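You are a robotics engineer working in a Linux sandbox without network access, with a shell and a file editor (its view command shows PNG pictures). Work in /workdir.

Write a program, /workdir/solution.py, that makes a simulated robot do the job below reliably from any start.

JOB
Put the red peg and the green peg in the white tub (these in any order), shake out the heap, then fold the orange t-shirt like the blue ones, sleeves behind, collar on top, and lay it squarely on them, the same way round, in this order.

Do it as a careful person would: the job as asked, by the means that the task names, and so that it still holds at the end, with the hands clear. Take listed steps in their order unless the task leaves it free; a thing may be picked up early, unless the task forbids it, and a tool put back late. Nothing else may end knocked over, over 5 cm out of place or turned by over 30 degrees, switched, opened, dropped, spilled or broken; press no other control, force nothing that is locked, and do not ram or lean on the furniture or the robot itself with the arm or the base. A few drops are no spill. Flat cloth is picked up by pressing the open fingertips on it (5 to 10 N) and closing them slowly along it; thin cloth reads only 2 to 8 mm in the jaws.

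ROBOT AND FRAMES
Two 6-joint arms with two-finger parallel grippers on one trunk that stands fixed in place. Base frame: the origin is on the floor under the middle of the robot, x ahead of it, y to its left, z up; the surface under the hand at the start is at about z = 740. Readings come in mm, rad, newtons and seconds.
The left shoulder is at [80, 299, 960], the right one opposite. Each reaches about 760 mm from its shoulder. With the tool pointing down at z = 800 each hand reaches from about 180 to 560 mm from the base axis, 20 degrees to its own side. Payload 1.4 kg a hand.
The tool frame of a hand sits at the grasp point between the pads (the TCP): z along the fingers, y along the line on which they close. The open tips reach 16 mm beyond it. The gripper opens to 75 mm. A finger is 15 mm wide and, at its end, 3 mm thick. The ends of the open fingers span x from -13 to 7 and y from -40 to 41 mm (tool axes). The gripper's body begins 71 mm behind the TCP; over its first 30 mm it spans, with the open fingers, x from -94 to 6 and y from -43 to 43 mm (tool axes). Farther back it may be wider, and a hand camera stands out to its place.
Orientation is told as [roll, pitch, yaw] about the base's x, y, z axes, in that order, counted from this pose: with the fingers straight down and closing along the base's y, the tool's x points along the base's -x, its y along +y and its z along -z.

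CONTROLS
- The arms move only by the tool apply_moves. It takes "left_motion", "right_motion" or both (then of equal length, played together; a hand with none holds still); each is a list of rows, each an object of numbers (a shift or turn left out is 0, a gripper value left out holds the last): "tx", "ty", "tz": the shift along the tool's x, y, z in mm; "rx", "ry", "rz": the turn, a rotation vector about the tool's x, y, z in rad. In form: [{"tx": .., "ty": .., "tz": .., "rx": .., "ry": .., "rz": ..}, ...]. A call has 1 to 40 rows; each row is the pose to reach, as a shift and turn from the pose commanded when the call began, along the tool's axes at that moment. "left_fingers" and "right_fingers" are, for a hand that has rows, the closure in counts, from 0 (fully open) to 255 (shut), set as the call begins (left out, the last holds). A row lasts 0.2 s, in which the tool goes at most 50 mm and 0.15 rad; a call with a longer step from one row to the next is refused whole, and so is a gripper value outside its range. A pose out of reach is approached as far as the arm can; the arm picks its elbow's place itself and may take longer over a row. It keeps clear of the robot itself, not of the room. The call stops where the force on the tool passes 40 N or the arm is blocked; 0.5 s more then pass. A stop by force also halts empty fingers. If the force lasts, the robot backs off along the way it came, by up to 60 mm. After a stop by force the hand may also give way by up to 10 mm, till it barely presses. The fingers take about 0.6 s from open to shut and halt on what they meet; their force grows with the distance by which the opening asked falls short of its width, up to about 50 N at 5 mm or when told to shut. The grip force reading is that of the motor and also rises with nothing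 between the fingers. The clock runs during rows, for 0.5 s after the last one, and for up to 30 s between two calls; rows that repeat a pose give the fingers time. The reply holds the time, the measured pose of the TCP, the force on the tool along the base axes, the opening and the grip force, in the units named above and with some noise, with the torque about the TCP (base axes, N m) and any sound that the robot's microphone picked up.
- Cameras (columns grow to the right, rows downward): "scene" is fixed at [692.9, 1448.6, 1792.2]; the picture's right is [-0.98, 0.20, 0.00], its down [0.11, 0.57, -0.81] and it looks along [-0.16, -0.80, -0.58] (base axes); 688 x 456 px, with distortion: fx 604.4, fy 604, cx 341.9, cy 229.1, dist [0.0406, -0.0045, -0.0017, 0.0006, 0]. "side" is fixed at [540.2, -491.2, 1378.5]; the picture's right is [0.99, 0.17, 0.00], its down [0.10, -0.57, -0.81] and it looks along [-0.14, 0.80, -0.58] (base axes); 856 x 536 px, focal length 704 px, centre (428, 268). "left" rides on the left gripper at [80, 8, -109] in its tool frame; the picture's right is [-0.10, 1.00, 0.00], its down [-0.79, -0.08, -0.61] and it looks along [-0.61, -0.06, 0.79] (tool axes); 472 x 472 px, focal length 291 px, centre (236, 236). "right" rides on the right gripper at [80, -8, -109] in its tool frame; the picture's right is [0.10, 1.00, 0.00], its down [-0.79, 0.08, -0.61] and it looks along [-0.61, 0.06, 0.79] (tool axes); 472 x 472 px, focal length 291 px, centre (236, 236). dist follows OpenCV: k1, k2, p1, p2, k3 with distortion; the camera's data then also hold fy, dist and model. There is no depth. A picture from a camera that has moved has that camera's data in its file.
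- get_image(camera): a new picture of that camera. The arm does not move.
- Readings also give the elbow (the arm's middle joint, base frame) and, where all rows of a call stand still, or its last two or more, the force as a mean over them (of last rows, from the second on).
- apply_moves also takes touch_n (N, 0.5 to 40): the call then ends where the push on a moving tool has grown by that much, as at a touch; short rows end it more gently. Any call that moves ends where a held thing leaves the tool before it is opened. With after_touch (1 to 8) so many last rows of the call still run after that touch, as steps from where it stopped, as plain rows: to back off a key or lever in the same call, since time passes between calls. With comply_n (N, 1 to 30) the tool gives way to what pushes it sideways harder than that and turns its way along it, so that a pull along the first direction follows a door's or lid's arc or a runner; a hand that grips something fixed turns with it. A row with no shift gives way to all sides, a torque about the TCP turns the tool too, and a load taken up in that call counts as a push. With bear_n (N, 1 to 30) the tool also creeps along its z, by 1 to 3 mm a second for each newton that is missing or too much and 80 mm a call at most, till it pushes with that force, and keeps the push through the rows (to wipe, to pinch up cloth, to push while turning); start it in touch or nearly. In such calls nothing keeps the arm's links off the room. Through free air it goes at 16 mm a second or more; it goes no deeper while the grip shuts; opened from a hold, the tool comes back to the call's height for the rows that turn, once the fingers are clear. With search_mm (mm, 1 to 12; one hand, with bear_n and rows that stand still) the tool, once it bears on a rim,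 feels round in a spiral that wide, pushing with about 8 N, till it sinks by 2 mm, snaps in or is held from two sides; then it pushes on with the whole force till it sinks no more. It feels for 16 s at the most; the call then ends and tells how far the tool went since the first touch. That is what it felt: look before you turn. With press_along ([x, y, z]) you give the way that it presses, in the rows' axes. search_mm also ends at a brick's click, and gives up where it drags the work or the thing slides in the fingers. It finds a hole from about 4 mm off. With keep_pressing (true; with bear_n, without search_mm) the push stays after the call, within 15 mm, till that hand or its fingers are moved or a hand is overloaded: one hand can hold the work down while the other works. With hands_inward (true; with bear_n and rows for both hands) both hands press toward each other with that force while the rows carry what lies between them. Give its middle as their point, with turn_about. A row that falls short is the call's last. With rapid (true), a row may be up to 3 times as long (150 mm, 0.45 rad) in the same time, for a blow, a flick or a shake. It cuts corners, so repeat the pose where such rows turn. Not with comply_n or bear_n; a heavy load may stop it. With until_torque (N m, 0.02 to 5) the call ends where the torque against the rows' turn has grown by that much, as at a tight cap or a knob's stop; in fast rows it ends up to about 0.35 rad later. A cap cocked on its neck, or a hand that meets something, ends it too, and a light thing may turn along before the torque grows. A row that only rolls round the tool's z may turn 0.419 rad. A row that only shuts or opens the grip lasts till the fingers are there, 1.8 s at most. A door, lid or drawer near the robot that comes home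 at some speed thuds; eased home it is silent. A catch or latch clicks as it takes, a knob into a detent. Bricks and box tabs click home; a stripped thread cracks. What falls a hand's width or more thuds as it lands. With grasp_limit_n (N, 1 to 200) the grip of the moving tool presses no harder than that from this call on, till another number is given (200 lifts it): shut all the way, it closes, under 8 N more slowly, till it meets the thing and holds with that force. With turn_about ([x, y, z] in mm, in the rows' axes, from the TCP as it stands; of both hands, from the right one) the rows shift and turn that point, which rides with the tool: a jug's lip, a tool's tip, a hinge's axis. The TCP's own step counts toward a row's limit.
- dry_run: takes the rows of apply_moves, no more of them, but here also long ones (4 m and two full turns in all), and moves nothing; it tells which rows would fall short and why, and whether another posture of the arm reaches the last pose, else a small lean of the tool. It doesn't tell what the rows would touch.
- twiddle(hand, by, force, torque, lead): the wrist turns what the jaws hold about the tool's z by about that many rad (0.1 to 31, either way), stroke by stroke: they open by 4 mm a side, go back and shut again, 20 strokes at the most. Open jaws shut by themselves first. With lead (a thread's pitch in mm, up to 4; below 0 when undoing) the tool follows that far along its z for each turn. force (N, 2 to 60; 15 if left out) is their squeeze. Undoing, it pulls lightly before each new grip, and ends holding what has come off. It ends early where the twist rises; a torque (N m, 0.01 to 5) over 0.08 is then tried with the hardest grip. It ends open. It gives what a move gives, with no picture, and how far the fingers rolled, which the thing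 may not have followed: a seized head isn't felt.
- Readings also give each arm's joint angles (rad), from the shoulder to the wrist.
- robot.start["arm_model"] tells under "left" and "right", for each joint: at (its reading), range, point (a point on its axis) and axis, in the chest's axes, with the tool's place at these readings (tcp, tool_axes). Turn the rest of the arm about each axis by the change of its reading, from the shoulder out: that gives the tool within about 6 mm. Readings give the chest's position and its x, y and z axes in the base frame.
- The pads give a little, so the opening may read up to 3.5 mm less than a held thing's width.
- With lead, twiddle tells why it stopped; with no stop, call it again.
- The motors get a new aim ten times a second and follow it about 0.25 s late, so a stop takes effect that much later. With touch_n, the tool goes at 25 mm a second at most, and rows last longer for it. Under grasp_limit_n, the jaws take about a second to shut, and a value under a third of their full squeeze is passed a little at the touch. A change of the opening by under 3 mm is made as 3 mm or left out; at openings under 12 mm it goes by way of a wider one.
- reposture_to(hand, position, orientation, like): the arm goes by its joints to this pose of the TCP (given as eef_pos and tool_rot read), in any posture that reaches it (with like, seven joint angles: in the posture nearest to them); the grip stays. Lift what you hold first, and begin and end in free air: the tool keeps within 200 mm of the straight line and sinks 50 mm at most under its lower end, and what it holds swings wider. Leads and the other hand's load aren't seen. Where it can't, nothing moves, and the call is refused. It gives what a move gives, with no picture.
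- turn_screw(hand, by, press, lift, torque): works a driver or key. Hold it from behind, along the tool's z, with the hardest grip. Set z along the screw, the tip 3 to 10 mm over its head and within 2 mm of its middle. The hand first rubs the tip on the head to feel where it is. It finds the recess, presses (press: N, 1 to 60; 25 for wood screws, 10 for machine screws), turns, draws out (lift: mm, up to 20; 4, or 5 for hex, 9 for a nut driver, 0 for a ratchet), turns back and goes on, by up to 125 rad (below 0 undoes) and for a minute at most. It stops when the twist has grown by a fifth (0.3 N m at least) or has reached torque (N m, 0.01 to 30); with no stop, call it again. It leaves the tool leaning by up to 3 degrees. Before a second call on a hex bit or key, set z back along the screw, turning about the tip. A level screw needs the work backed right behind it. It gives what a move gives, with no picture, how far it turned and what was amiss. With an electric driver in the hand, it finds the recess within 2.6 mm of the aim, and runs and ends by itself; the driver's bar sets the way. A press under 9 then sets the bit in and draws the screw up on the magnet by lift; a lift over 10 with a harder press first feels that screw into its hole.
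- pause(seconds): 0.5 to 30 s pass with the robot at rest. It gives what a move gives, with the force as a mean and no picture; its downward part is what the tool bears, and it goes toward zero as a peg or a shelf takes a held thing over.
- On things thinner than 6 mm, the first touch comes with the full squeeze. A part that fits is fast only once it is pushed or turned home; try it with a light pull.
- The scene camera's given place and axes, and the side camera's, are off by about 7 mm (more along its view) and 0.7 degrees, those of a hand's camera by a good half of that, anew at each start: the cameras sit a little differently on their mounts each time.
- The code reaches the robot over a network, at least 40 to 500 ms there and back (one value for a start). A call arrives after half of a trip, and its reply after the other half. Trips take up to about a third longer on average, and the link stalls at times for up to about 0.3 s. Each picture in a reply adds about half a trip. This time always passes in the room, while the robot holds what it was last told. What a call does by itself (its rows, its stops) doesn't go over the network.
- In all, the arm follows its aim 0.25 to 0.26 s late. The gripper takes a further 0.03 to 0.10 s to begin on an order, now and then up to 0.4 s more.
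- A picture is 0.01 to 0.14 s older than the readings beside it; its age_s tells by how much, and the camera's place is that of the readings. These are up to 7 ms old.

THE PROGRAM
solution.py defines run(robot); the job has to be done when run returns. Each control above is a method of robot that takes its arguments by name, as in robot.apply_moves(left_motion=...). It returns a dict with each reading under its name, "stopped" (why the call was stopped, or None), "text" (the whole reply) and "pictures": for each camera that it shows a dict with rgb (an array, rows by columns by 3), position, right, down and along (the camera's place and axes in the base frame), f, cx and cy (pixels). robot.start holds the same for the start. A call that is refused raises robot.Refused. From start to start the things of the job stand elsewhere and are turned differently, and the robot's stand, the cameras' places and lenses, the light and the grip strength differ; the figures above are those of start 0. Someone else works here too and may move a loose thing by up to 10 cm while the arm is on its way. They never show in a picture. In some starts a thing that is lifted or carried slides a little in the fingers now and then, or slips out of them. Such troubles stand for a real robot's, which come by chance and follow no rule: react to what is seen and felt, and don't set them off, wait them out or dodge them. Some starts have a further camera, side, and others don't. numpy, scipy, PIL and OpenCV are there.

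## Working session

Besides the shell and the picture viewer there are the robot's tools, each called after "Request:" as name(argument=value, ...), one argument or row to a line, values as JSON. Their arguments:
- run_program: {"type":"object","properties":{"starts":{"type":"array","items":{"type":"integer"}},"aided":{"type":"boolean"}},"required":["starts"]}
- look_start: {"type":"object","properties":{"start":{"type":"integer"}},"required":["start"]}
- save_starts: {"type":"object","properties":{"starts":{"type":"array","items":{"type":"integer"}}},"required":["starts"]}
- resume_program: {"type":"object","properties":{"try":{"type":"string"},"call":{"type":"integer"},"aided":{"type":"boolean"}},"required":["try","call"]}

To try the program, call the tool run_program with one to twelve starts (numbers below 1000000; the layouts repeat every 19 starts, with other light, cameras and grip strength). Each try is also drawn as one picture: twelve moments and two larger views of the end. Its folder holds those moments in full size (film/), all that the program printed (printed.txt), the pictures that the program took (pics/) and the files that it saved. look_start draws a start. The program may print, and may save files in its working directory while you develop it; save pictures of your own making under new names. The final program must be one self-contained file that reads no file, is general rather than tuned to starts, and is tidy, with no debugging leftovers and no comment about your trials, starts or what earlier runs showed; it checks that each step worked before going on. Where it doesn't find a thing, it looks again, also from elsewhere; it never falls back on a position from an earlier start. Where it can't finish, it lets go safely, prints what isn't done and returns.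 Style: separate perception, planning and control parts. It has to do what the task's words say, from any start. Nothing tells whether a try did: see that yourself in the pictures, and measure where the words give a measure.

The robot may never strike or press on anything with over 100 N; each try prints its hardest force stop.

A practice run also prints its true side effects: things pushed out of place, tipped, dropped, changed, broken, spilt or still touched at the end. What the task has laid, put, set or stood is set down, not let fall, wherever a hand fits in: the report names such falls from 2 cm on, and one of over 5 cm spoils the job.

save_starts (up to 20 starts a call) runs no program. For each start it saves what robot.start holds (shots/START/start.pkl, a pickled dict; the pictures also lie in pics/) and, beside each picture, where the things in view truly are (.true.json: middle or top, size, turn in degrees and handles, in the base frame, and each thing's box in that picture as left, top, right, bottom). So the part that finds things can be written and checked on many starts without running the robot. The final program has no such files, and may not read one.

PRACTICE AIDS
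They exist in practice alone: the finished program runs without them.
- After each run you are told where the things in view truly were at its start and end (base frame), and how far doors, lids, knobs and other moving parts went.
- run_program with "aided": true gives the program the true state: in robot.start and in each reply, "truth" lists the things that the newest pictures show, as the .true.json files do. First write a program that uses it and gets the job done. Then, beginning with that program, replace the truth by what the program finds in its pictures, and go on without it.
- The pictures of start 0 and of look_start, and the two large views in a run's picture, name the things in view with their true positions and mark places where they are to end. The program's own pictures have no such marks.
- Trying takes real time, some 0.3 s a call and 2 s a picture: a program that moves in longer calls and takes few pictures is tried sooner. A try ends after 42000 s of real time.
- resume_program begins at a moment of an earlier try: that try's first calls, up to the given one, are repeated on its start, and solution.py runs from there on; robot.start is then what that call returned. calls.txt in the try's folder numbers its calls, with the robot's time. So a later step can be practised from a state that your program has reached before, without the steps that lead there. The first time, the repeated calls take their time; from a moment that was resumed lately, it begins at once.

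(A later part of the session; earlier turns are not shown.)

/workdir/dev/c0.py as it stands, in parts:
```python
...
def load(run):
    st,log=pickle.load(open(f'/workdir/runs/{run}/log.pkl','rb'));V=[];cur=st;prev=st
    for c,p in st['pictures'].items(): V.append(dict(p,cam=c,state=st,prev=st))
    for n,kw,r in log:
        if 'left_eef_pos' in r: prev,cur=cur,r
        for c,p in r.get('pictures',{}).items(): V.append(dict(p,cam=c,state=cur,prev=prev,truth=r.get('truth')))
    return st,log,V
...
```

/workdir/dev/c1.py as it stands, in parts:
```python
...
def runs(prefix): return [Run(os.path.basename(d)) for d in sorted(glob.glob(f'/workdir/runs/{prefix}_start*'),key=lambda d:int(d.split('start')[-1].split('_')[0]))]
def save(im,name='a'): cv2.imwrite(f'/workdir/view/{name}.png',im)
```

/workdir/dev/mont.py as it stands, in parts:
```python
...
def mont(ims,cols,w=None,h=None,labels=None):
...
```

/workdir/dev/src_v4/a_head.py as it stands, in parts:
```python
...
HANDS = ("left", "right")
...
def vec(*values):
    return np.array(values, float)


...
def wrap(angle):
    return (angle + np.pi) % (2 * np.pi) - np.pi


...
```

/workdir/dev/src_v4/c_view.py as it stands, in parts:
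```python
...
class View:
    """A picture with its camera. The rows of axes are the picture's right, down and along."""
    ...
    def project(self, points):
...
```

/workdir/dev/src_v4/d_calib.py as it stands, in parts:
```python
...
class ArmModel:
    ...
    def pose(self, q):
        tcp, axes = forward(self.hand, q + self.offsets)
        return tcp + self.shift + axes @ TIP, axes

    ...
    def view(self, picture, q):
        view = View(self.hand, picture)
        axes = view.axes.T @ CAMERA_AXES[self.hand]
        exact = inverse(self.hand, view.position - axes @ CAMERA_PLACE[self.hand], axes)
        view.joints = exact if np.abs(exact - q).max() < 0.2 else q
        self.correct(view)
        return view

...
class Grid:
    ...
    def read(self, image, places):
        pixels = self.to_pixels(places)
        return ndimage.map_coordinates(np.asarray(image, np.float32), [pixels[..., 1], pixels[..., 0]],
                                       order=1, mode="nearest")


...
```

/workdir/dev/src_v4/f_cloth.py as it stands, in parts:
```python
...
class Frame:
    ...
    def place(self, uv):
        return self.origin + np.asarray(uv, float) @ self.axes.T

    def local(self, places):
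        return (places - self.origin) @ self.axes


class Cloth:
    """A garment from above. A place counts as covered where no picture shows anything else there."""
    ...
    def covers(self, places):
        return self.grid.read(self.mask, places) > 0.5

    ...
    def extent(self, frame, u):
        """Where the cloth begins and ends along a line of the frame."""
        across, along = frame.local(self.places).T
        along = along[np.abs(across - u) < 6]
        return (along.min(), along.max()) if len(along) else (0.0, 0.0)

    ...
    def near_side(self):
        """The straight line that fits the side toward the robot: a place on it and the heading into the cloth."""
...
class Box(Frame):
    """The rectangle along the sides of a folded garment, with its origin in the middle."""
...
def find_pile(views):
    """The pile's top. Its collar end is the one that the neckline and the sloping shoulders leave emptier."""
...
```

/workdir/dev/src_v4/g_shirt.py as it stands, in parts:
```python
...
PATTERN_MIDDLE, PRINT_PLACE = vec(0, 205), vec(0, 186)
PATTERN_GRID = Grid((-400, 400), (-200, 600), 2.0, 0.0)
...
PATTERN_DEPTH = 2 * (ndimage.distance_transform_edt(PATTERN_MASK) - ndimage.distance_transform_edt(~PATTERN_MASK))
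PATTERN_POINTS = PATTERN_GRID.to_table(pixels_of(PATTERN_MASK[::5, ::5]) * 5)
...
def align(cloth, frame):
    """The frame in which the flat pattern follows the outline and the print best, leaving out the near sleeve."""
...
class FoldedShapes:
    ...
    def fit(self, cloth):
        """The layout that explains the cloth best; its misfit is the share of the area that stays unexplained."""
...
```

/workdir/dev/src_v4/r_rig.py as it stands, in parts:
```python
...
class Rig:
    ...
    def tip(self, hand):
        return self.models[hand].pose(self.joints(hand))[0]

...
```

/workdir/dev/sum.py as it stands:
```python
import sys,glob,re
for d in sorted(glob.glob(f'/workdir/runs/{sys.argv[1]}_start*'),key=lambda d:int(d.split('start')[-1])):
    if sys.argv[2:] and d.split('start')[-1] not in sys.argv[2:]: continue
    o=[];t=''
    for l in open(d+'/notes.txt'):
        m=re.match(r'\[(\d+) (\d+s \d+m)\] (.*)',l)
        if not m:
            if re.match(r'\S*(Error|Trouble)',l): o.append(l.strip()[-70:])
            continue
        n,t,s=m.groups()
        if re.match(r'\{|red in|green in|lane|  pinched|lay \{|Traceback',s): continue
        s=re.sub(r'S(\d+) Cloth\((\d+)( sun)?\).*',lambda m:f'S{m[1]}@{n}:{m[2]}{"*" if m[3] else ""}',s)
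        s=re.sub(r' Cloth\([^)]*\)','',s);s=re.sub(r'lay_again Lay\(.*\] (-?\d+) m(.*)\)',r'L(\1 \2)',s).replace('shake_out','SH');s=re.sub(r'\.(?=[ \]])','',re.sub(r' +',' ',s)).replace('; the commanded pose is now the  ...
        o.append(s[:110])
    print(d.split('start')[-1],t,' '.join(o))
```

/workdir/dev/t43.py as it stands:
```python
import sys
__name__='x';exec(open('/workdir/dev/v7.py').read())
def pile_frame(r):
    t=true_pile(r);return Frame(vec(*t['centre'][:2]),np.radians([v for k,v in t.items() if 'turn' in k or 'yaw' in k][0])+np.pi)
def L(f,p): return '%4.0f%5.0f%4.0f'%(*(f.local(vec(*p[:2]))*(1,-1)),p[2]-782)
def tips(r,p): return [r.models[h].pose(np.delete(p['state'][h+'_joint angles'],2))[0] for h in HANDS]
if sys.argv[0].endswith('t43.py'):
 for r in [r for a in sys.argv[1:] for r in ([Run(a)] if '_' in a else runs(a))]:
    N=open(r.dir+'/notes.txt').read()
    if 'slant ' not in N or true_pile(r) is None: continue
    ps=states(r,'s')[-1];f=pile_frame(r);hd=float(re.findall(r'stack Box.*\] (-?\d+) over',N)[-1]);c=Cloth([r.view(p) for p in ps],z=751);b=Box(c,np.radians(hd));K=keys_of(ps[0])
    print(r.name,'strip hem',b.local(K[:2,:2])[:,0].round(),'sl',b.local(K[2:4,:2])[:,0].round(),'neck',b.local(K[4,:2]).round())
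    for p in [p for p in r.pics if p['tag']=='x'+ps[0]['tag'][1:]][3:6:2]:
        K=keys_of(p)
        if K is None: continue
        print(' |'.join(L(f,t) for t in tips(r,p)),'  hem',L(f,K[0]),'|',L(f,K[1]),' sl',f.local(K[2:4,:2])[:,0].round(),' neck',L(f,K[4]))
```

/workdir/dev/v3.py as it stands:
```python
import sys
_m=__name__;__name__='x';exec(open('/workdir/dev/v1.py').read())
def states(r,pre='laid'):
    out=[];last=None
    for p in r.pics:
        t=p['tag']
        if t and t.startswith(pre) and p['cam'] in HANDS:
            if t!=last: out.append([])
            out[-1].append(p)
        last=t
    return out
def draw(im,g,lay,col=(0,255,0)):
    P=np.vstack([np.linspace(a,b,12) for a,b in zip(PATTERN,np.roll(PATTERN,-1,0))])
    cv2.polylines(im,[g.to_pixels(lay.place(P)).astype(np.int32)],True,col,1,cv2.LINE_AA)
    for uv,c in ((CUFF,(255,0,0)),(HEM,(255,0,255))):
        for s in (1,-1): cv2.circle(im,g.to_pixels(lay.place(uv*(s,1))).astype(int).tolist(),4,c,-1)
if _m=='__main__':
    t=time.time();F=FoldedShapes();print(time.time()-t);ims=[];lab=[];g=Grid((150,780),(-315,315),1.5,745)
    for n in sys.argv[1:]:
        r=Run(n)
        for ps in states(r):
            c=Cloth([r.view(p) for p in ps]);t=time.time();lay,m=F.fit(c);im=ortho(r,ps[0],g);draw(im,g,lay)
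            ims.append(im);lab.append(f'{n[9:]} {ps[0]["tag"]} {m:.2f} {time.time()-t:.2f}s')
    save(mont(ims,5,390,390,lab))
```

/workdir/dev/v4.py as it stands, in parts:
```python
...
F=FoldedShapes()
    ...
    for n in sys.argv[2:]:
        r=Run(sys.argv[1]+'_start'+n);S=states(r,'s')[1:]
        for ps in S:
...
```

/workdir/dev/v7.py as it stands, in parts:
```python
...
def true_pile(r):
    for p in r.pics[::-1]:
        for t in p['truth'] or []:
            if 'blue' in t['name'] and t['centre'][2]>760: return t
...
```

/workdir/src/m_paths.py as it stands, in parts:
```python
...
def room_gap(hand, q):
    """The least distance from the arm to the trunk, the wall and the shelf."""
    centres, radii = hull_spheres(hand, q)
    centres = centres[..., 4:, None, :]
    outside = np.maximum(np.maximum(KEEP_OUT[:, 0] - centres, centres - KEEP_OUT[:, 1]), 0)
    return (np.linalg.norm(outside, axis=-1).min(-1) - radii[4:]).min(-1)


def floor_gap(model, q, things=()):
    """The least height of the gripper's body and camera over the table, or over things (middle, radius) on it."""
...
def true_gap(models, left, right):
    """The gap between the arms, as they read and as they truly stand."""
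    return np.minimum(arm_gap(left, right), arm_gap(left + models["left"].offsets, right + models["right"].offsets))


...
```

View /workdir/view/a.png

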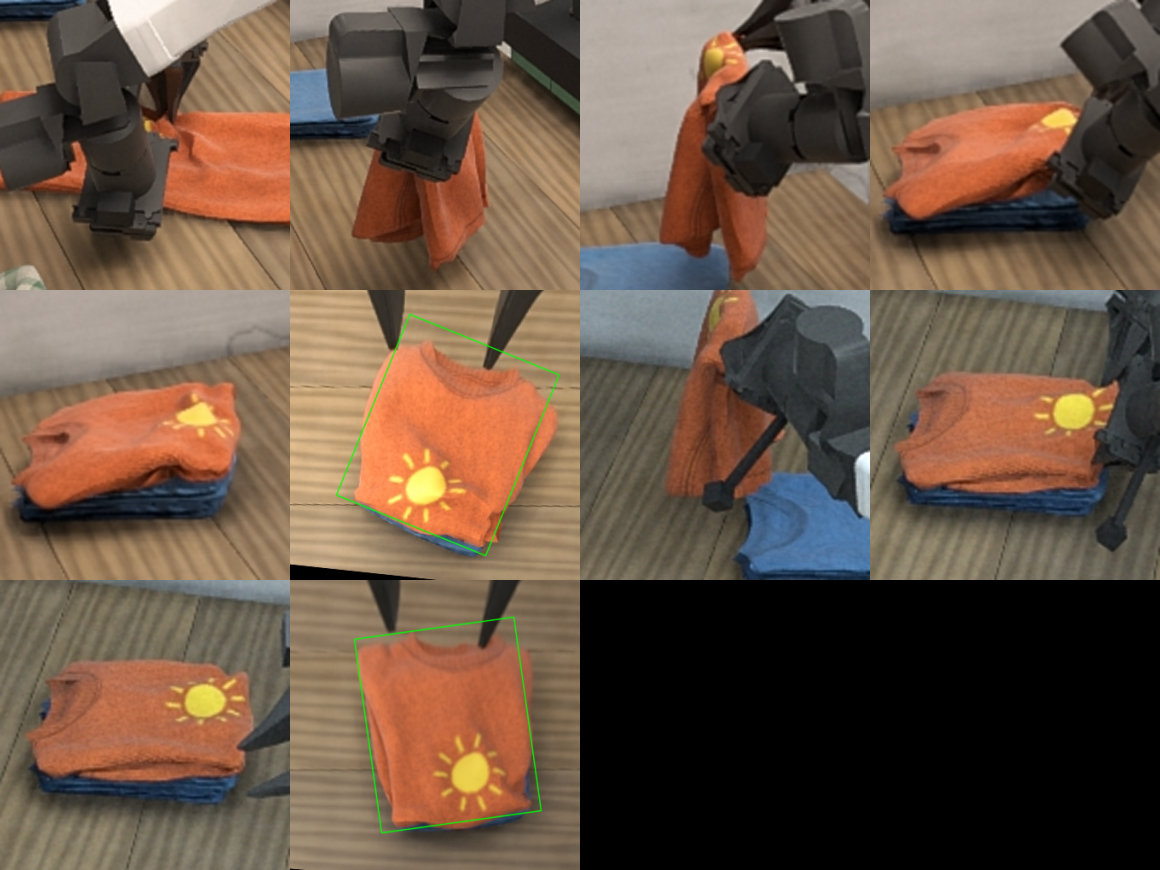

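```bash
cd /workdir && python3 dev/sum.py 016 40 41 43 47 | cut -c1-420; sed -i 's/cols=8/cols=6/' dev/v4.py; sed -i "s/S=states(r,'s')\[1:\]/S=states(r,'s')[1:]+[]/" dev/v4.py; sed -i 's/cols=6/cols=int(os.environ.get("COLS",6))/; s/^import sys$/import sys,os/' dev/v4.py; COLS=5 python3 dev/v4.py 016 40 41 43 47
```

```text
40 212s 34m Box([ 453 -403] [172 211] 29 over 3 fill 0.96) S1@60:257 SH S2@72:546 L(120 0.40) S3@80:601 L(-98 0.32) S4@88:452 SH S5@100:575 L(-180 0.26) S6@108:868 L(-18 0.18) <run_path>.Trouble: the t-shirt did not come to lie flat
41 204s 31m Box([ 477 -411] [172 210] 17 over 2 fill 0.96) S1@58:275* SH S2@70:708 L(-80 0.17) S3@78:1133 L(22 0.12) S4@86:1284* L(-8 0.09) S5@94:1358 L(-8 0.10) right oor: row 10 (row 10: joint 4 at its end (1 is at the shoulder); short by 14.0 mm and 0.052 rad) TROUBLE lay a hand did not get to its place 2.9 2.9 put_down S6@104:633* L(82 0.44) <run_path>.Trouble: the t-shirt did not come to lie flat
43 218s 34m Box([ 478 -389] [173 212] 30 over 3 fill 0.96) S1@56:305* SH S2@68:970 L(-100 0.09) S3@76:1161* L(177 0.11) S4@84:1212* L(-174 0.15) S5@92:1082* L(-174 0.13) S6@100:1221 L(180 0.11) <run_path>.Trouble: the t-shirt did not come to lie flat
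47 204s 30m Box([ 465 -357] [174 213] 6 over 2 fill 0.96) S1@57:263* SH S2@69:695* L(-59 0.18) S3@77:1119 L(23 0.15) S4@85:967* L(-1 0.27) S5@93:857 L(49 0.08) S6@101:1184* L(-4 0.11) <run_path>.Trouble: the t-shirt did not come to lie flat
```

View /workdir/view/a.png

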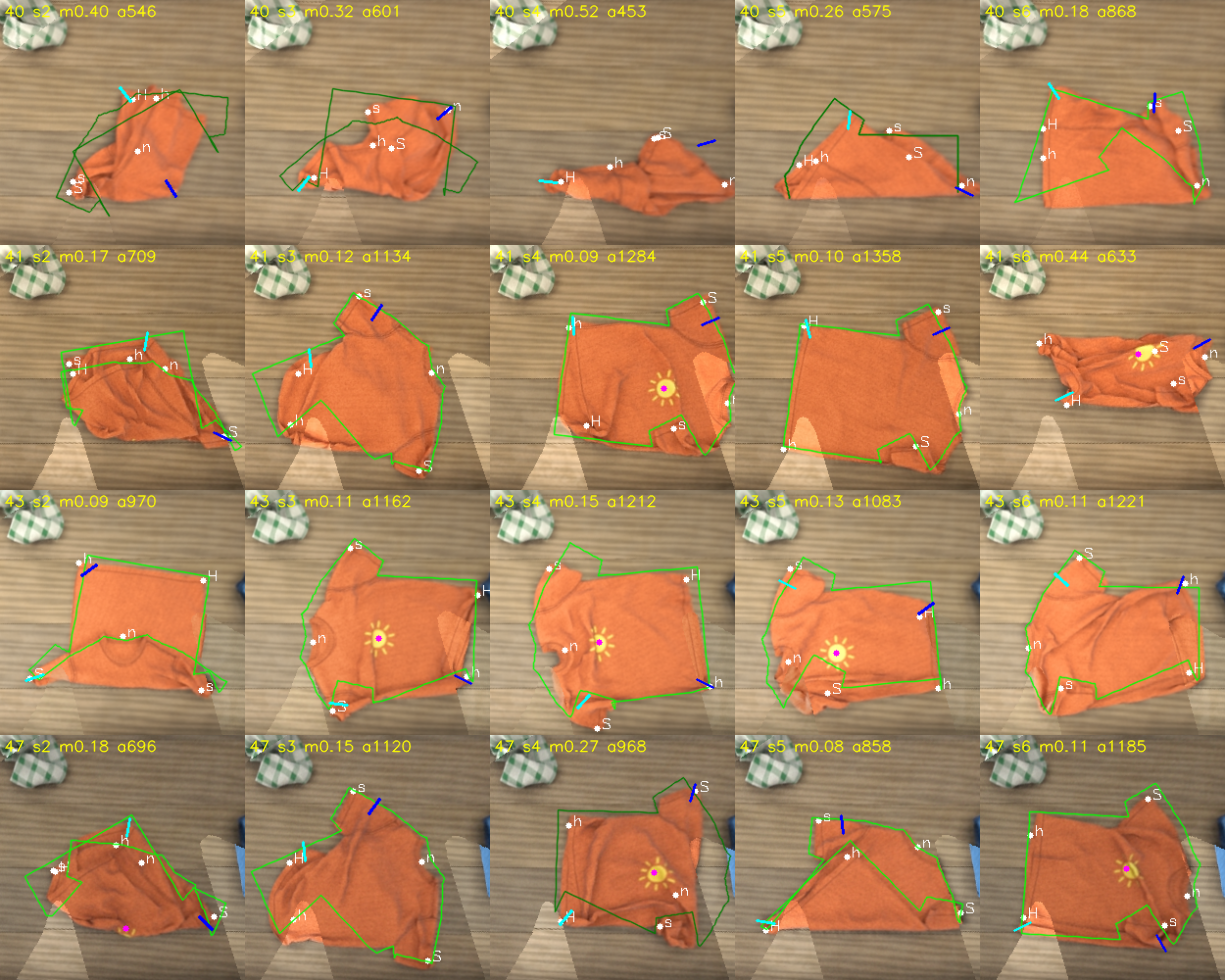

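```bash
cd /workdir && ls runs | cut -c1-3 | uniq -c | tr '\n' ' ' && cat > dev/t47.py <<'EOF'
import sys
__name__='x';exec(open('/workdir/dev/v7.py').read())
def why(cloth,layout):
    if layout.misfit>0.3: return 'M'
    front=cloth.print_place is not None
    if not front: cloth.print_place=layout.place(PRINT_PLACE)
    frame = align(cloth, layout)
    body = PATTERN_POINTS[np.abs(PATTERN_POINTS[:, 0]) < 125]
    top, bottom = cloth.extent(frame, 85 * near_side(frame))
    stray = PATTERN_GRID.read(PATTERN_DEPTH, frame.local(cloth.places)) < -20
    marks = [(-85, 44), (-50, 28), (0, 40), (50, 28), (85, 44)]
    checks = (abs(frame.axes[0, 0]) > 0.7, cloth.covers(frame.place(body)).mean() > 0.88, stray.mean() < 0.04,
              np.linalg.norm((frame.local(cloth.print_place) - PRINT_PLACE) / (28, 55)) < 1, 365 < bottom - top < 425,
              cloth.covers(frame.place(marks)).all(),cloth.covers(frame.place([(132 * near_side(frame), bottom - 24)])).all())
    return ''.join(c for c,k in zip('abspLch',checks) if not k) or 'OK'
for a in sys.argv[1:]:
  for r in runs(a):
    o=[]
    N=open(r.dir+'/notes.txt').read()
    for ps in states(r,'s')[1:]:
        k=int(ps[0]['tag'][1:]);c=Cloth([r.view(p) for p in ps]);lay=F.fit(c);fr='*'*(c.print_place is not None)
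        P=[p for h,p,j,n in r.kept.get('pinch',[]) if n==k];w=why(c,lay)
        o.append(w+fr)
        if w=='OK' and fr: break
        o.append('-'+''.join('NF'[int(p[0]>c.middle[0])] for p in P)+'>')
    print(r.name[:3],r.name[9:],' '.join(o))
EOF
python3 dev/t47.py 014 015 016
```

```text
      1 002       1 003      12 004       6 005       3 006      12 007      12 008      12 009       1 010       1 011       1 012       1 013       1 014       1 015      12 016       1 017       1 018       1 019       1 020       1 021       1 022       1 023       1 024       1 025       1 026       1 027       1 028       1 029       1 030       1 031 014 31 
015 31 
016 36 abLc -NF> OK*
016 37 bLc -FF> OK*
016 38 bLc* -FF> OK*
016 39 abLh* -NF> OK -FF> OK*
016 40 M -FN> M -NF> M -NF> bLch -FN> bLc -FF>
016 41 abLc -FN> bLh -FF> h* -FF> OK -FF> M* -NF>
016 42 bsLh* -NF> bLc -FF> OK*
016 43 abLc -NF> ch* -NN> c* -NN> c* -FF> h -FF>
016 44 bLch -FF> OK*
016 45 abLc -FN> c* -NN> h* -FF> OK -FF> OK*
016 46 abLc -NF> OK*
016 47 abLch* -FN> bLh -FF> bLch* -NF> abLh -NF> p* -NN>
```

```bash
cd /workdir && cat > dev/t48.py <<'EOF'
import glob,pickle,numpy as np,sys,re
for d in sorted(sum([glob.glob(f'/workdir/runs/{a}_start*') for a in sys.argv[1:]],[])):
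    try: f=open(d+'/log2.pkl','rb')
    except: continue
    last={};o=[];n=0
    try:
        while 1:
            name,kw,r,*_=pickle.load(f);n+=name not in('keep','start')
            if r.get('stopped'): o.append(f"@{n} "+re.sub(r'\(the readings.*|; the comm.*','',r['stopped'])[-60:])
            for t in r.get('truth') or []:
                c=t.get('centre')
                if c is None: continue
                k=t['name']+('top' if 'blue' in t['name'] and c[2]>760 else '')
                if k in last and np.linalg.norm(np.subtract(c,last[k])[:2])>22:
                    if ('peg' in k and 'tub' not in k and c[2]<750) or ('peg' not in k and ('orange' not in k or n<50)): o.append(f"@{n} {k} {np.subtract(c,last[k])}")
                last[k]=c
    except EOFError: pass
    if o: print(d[14:],*o[:4],sep=' | ')
EOF
python3 dev/t48.py 004 005 006 007 008 009 016 | cut -c1-260
```

```text
007_start0 | @80 right hand): the force on the tool passed its limit at 44 N 
007_start1 | @80 (left hand): the force on the tool passed its limit at 71 N 
007_start2 | @79 (left hand): the force on the tool passed its limit at 67 N 
007_start3 | @66 right hand): the force on the tool passed its limit at 42 N 
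007_start5 | @64 right hand): the force on the tool passed its limit at 60 N 
007_start6 | @88 right hand): the force on the tool passed its limit at 53 N 
007_start7 | @98 right hand): the force on the tool passed its limit at 52 N 
007_start8 | @97 right hand): the force on the tool passed its limit at 88 N 
007_start9 | @78 (left hand): the force on the tool passed its limit at 40 N 
008_start12 | @87 checked towel [-234. -169.  324.] | @88 checked towel [ -37.   30. -332.] | @94 checked towel [  23. -272.  462.] | @95 checked towel [-128.    3. -455.]
008_start19 | @105 checked towel [-273.  -80.  242.] | @106 checked towel [  36.   -2. -258.]
009_start29 | @65 washed soup spoon [47.  0.  0.] | @65 washed soup spoon [47.  0.  0.] | @72 washed soup spoon [-94.   0.   0.] | @72 washed soup spoon [47.  0.  0.]
009_start35 | @63 stopped in row 11 (left hand): the held thing left the tool
016_start38 | @102 stopped in row 5 (right hand): the arm was blocked
016_start42 | @64 washed soup spoon [47.  0.  0.] | @64 washed soup spoon [47.  0.  0.] | @72 washed soup spoon [-94.   0.   0.] | @72 washed soup spoon [47.  0.  0.]
016_start43 | @63 washed soup spoon [47.  0.  0.] | @63 washed soup spoon [47.  0.  0.] | @71 washed soup spoon [-94.   0.   0.] | @71 washed soup spoon [47.  0.  0.]
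```

```bash
cd /workdir && cat > dev/t49.py <<'EOF'
import sys
__name__='x';exec(open('/workdir/dev/v7.py').read())
r=Run(sys.argv[1]);f=open(r.dir+'/log2.pkl','rb');L=[]
try:
    while 1: L.append(pickle.load(f))
except EOFError: pass
L=[l for l in L if l[0]!='keep']
for n in map(int,sys.argv[2:]):
    name,kw,rr,*_=L[n];print(n,name,{k:(len(v) if isinstance(v,list) else v) for k,v in kw.items()},rr.get('stopped'))
    Q={h:np.delete(rr[h+'_joint angles'],2) for h in HANDS}
    for h in HANDS:
        m=r.models[h];tip,ax=m.pose(Q[h]);print(' ',h,Q[h],'tip',tip.round(),'z',ax[:,2].round(2),'x',ax[:,0].round(2),'F',rr[h+'_force'],'w',rr[h+'_width'],'room %.0f floor %.0f'%(room_gap(h,Q[h]+m.offsets),floor_gap(m,Q[h])))
    print('  gap',true_gap(r.models,Q['left'],Q['right']))
EOF
python3 dev/t49.py 016_start38 100 102; grep -A3 slant runs/016_start38/notes.txt | cut -c1-200; ls runs/016_start38/film | tail -2;  python3 -c "
import cv2,glob
im=cv2.imread(sorted(glob.glob('/workdir/runs/016_start38/film/*'))[-1]);cv2.imwrite('/workdir/view/a.png',im)"
```

```text
100 apply_moves {'left_motion': 14, 'rapid': True, 'right_motion': 14} None
  left [ 1.1   1.47  0.57 -0.07  1.37 -0.9 ] tip [ 398. -375.  806.] z [ 0.25 -0.9  -0.36] x [ 0.64  0.44 -0.64] F [-7.6, 15.3, 4.7] w 4.3 room 10 floor 22
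  right [-0.79  0.95  1.35  0.86  0.77  0.22] tip [ 448. -482.  800.] z [ 0.45  0.54 -0.71] x [-0.6   0.77  0.21] F [3.5, -5.5, -0.6] w 6.5 room 96 floor 64
  gap 97.85698328406153
102 apply_moves {'left_motion': 21, 'left_fingers': 160, 'rapid': True, 'right_motion': 21, 'right_fingers': 160} stopped in row 5 (right hand): the arm was blocked; the commanded pose is now the measured one
  left [ 1.11  1.4   0.62 -0.08  1.37 -0.9 ] tip [ 390. -380.  834.] z [ 0.25 -0.91 -0.34] x [ 0.65  0.42 -0.64] F [3.2, -6.0, 0.5] w 28.4 room 28 floor 47
  right [-0.81  0.92  1.34  0.95  0.77  0.18] tip [ 436. -481.  818.] z [ 0.44  0.56 -0.7 ] x [-0.61  0.76  0.23] F [1.5, -2.4, -1.4] w 28.4 room 88 floor 81
  gap 92.81987772443738
[0 0s 0m] {'end': 95, 'drag': 35, 'tilt': 0.75, 'rounds': 6, 'width': 174, 'pleat': 40, 'mid': 6, 'bite': 56, 'length': 200, 'rise': 130, 'inset': 20, 'slants': (0, 0.15, 0.3, 0.42)}
[38 49s 1m] red in
[53 70s 2m] green in
[55 74s 2m] Box([ 501. -389.] [174. 212.] 27 over 3 fill 0.96)
--
[91 158s 20m] slant 0 short 0
[95 166s 22m]   pinched ('l', [427, 6], 'jaw', 38, 'w', 5.8) ('r', [503, -88], 'jaw', 38, 'w', 6.5)
[102 184s 30m] STOP stopped in row 5 (right hand): the arm was blocked; the commanded pose is now the measured one
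[102 184s 30m] TROUBLE stack stopped in row 5 (right hand): the arm was blocked; the commanded pose is now the measured one 28.4 28.4
10_173s.png
11_184s.png
```

View /workdir/view/a.png

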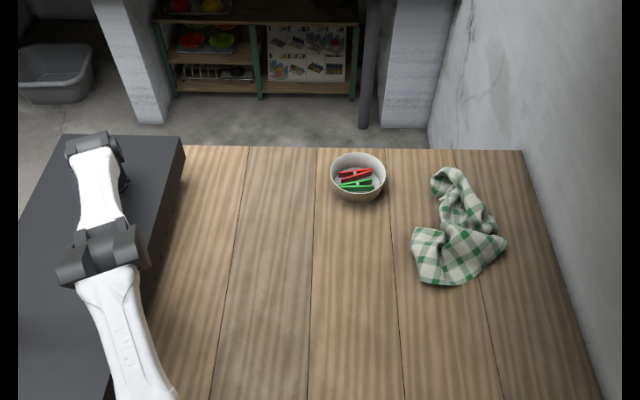

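```bash
cd /workdir && cat >> dev/t49.py <<'EOF'
if os.environ.get('ROWS'):
    for h in HANDS:
        if h+'_motion' in kw: print(h,np.array([list(x.values()) for x in kw[h+'_motion']][:int(os.environ['ROWS'])]).round(2))
    print(rr['text'][:500])
EOF
ROWS=7 python3 dev/t49.py 016_start38 102 | tail -n +5; tail -4 runs/016_start38/calls.txt
```

```text
left [[  0.     0.     0.     0.     0.     0.  ]
 [  0.     0.     0.     0.     0.     0.  ]
 [-21.42   9.29  -5.23  -0.01   0.01  -0.01]
 [-34.97  27.34 -36.53  -0.     0.01  -0.01]
 [-49.    40.67 -67.2   -0.02  -0.01  -0.  ]
 [-47.22  51.91 -78.16  -0.02   0.04   0.02]
 [-49.39  66.41 -91.46  -0.02   0.06   0.04]]
right [[  0.     0.     0.     0.     0.     0.  ]
 [  0.     0.     0.     0.     0.     0.  ]
 [  4.83   1.75 -19.5    0.01  -0.     0.  ]
 [  2.8   15.94 -51.28   0.01  -0.01  -0.01]
 [  5.17  27.95 -81.04   0.02  -0.02  -0.01]
 [ 16.77  38.96 -72.89   0.05   0.01  -0.1 ]
 [ 27.44  52.13 -67.8    0.09   0.03  -0.21]]
clock: 184.3
left_eef_pos: [389.6, -366.0, 834.2]
left_tool_rot: [1.084, -0.686, -2.573]
left_force: [3.2, -6.0, 0.5]
left_wrist_torque: [0.01, 0.05, -0.02]
left_width: 28.4
left_finger_force: 0.1
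left_joint angles: [1.114, 1.403, 0.0, 0.625, -0.079, 1.372, -0.902]
left_elbow: [183.9, 48.9, 1004.0]
right_eef_pos: [426.5, -503.9, 829.0]
right_tool_rot: [0.78, 0.199, -0.934]
right_force: [1.5, -2.4, -1.4]
right_wrist_torque: [0.03, 0.04, -0.01]
right_width: 28.4
right_finger_force: 0.0
right_joint
99 173.5 s get_image
100 177.2 s apply_moves
101 177.5 s get_image
102 184.3 s apply_moves
```

```bash
cd /workdir && cat > /tmp/q.py <<'EOF'
__name__='x';exec(open('/workdir/dev/v7.py').read())
ims=[];lab=[]
for f in sorted(glob.glob('/workdir/shots/*/start.pkl'),key=lambda f:int(f.split('/')[-2])):
    s=pickle.load(open(f,'rb'))
    for c in ('scene','side'):
        v=View(c,s['pictures'][c])
        if v.position[1]<100: continue
        u,w=v.project(vec(480,-620,800)).astype(int)
        if w<30: continue
        im=v.rgb[:,:,::-1].copy()
        for y,col in ((-600,(0,255,0)),(-700,(0,0,255))): cv2.polylines(im,[v.project(np.array([(x,y,740) for x in range(200,800,50)])).astype(np.int32)],0,col,1)
        R=int(380*v.focal[0]/np.linalg.norm(v.position-vec(480,-620,800)))
        ims.append(im[max(w-R,0):w+R//2,max(u-R,0):u+R]);lab.append(f.split('/')[-2]);break
print(len(ims));save(mont(ims[:10],5,280,190,lab))
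EOF
python3 /tmp/q.py
```

```text
20
```

View /workdir/view/a.png

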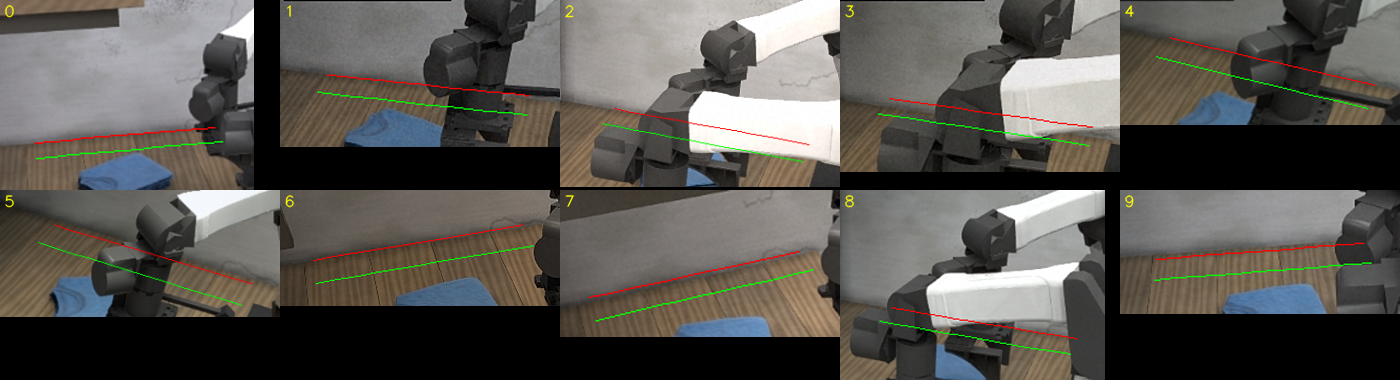

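```bash
cd /workdir && cat > dev/t50.py <<'EOF'
import sys
__name__='x';exec(open('/workdir/dev/t43.py').read())
E=[];S=[]
for r in runs('016')+runs('009'):
    ps=[p for p in r.pics if p['tag']=='pile']
    if not ps: continue
    b=find_pile([r.view(ps[-1])]);f=pile_frame(r);low=[t for p in ps for t in p['truth'] if 'blue' in t['name'] and t['centre'][2]<760]
    E.append([*f.local(b.origin),np.degrees(wrap(b.angle-f.angle)),*b.size,*(f.local(vec(*low[0]['centre'][:2])) if low else (np.nan,)*2),*(b.origin-f.origin)])
    if r.name<'010': continue
    S+=[Cloth([r.view(p) for p in q]).outline_seen for q in states(r,'s')]
E=np.array(E);print(E[:12].round().astype(int).T);print(np.nanmean(E,0).round(1),np.nanstd(E,0).round(1),np.sort(S)[:12].round(2))
print(true_pile(r))
EOF
python3 dev/t50.py
```

```text
[[ -2  -5  -2  -4   2  -2  -2   0  -4  -1  -2   0]
 [ 14   9   8  11  12   9  11  11  14  10  10  14]
 [  0  -1   1  -3   0   1  -2   0   0  -2   0  -1]
 [172 177 174 177 172 172 177 173 172 176 174 174]
 [212 211 212 210 211 210 214 212 214 211 213 213]
 [ -8  -5 -10  -5 -10  -4 -10 -10  -4 -10  -1  -4]
 [-10  -8  -9  -7  -8 -13 -10  -8 -14 -10 -14 -14]
 [-14 -11  -7 -12 -11  -8 -11  -9 -13 -10 -10 -14]
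 [ -2  -1  -5   0  -5  -4   1  -6  -6   1  -3  -2]]
[ -2.   11.6  -0.5 174.1 212.1  -7.3 -11.  -11.3  -2.7] [2.  2.1 1.1 1.9 1.3 3.7 2.2 2.5 2.4] [1. 1. 1. 1. 1. 1. 1. 1. 1. 1. 1. 1.]
{'name': 'folded blue t-shirt', 'centre': [464.0, -368.0, 771.0], 'size': [189.0, 229.0, 21.0], 'yaw': -96.0, 'tilt': 0, 'foot_top_z': [761.0, 782.0]}
```

```bash
cd /workdir && cat > dev/t51.py <<'EOF'
import sys
__name__='x';exec(open('/workdir/dev/t43.py').read())
def metrics(c,f):
    u,v=f.local(c.outline).T;U,V=f.local(c.places).T
    W=[(U[abs(V-k)<6].max(),U[abs(V-k)<6].min()) if (abs(V-k)<6).any() else (0,0) for k in (-60,10,85)]
    b=Box(c,f.collar_heading);_,(a1,a2),_=cv2.minAreaRect(c.outline.astype(np.float32))
    return 'u %4.0f %4.0f f %4.0f %4.0f | W %s | rect %.0fx%.0f fill %.2f | box %s %3.0f over %2.0f | sun %s'%(u.max(),u.min(),-v.min(),-v.max(),' '.join('%.0f/%.0f'%w for w in W),min(a1,a2),max(a1,a2),c.area/a1/a2,b.size.round().astype(int),np.degrees(wrap(b.angle-f.angle)),b.overhang,None if c.print_place is None else f.local(c.print_place).round().astype(int))
if sys.argv[0].endswith('t51.py'):
 for r in [r for a in sys.argv[1:] for r in runs(a)]:
    e=[p for p in r.pics if p['tag']=='end' and p['cam']=='right']
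    if e: print(r.name[:3],r.name[9:],metrics(Cloth([r.view(e[-1])],z=795),pile_frame(r)))
EOF
python3 dev/t51.py 016 027 028 029 030 031
```

```text
016 36 u  126 -108 f  108 -120 | W 124/-106 106/-104 88/-100 | rect 228x234 fill 0.78 | box [222 219]  -4 over 13 | sun [-11  68]
016 37 u  125  -88 f   91 -119 | W 109/-67 112/-73 86/-86 | rect 194x220 fill 0.81 | box [184 211]   6 over 10 | sun [-11  52]
016 39 u  151  -69 f   49 -166 | W 0/0 125/-69 131/-61 | rect 214x221 fill 0.77 | box [195 210]   1 over 18 | sun [ 28 134]
016 42 u  131  -72 f  100 -123 | W 124/-66 120/-70 90/-72 | rect 199x221 fill 0.82 | box [188 216]   3 over  9 | sun [15 78]
016 44 u  109 -107 f   87 -129 | W 108/-104 95/-99 80/-87 | rect 212x216 fill 0.81 | box [206 207] -11 over 11 | sun [-10  89]
016 45 u  116  -79 f   95 -126 | W 102/-77 115/-74 85/-78 | rect 198x215 fill 0.84 | box [187 216]   0 over  6 | sun [26 80]
016 46 u  105  -98 f   96 -125 | W 105/-47 95/-93 73/-90 | rect 201x218 fill 0.80 | box [193 214]  -1 over  6 | sun [-10  75]
027 39 u   99 -110 f   81 -126 | W 94/-100 97/-106 76/-98 | rect 204x210 fill 0.84 | box [199 199]   7 over  7 | sun [-5 80]
028 39 u  101 -118 f   98 -123 | W 95/-106 92/-118 79/-93 | rect 217x220 fill 0.81 | box [206 217]  10 over 11 | sun [-8 67]
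029 44 u   99 -115 f   93 -127 | W 99/-43 86/-95 77/-85 | rect 214x214 fill 0.77 | box [200 205] -13 over 12 | sun [-15  64]
030 39 u  102 -114 f   89 -120 | W 94/-113 100/-105 78/-98 | rect 203x215 fill 0.85 | box [204 201]  -4 over  6 | sun [ 3 69]
031 44 u   95 -103 f  105 -125 | W 95/-41 91/-94 81/-75 | rect 200x224 fill 0.79 | box [183 220]   2 over 11 | sun [-16  62]
```

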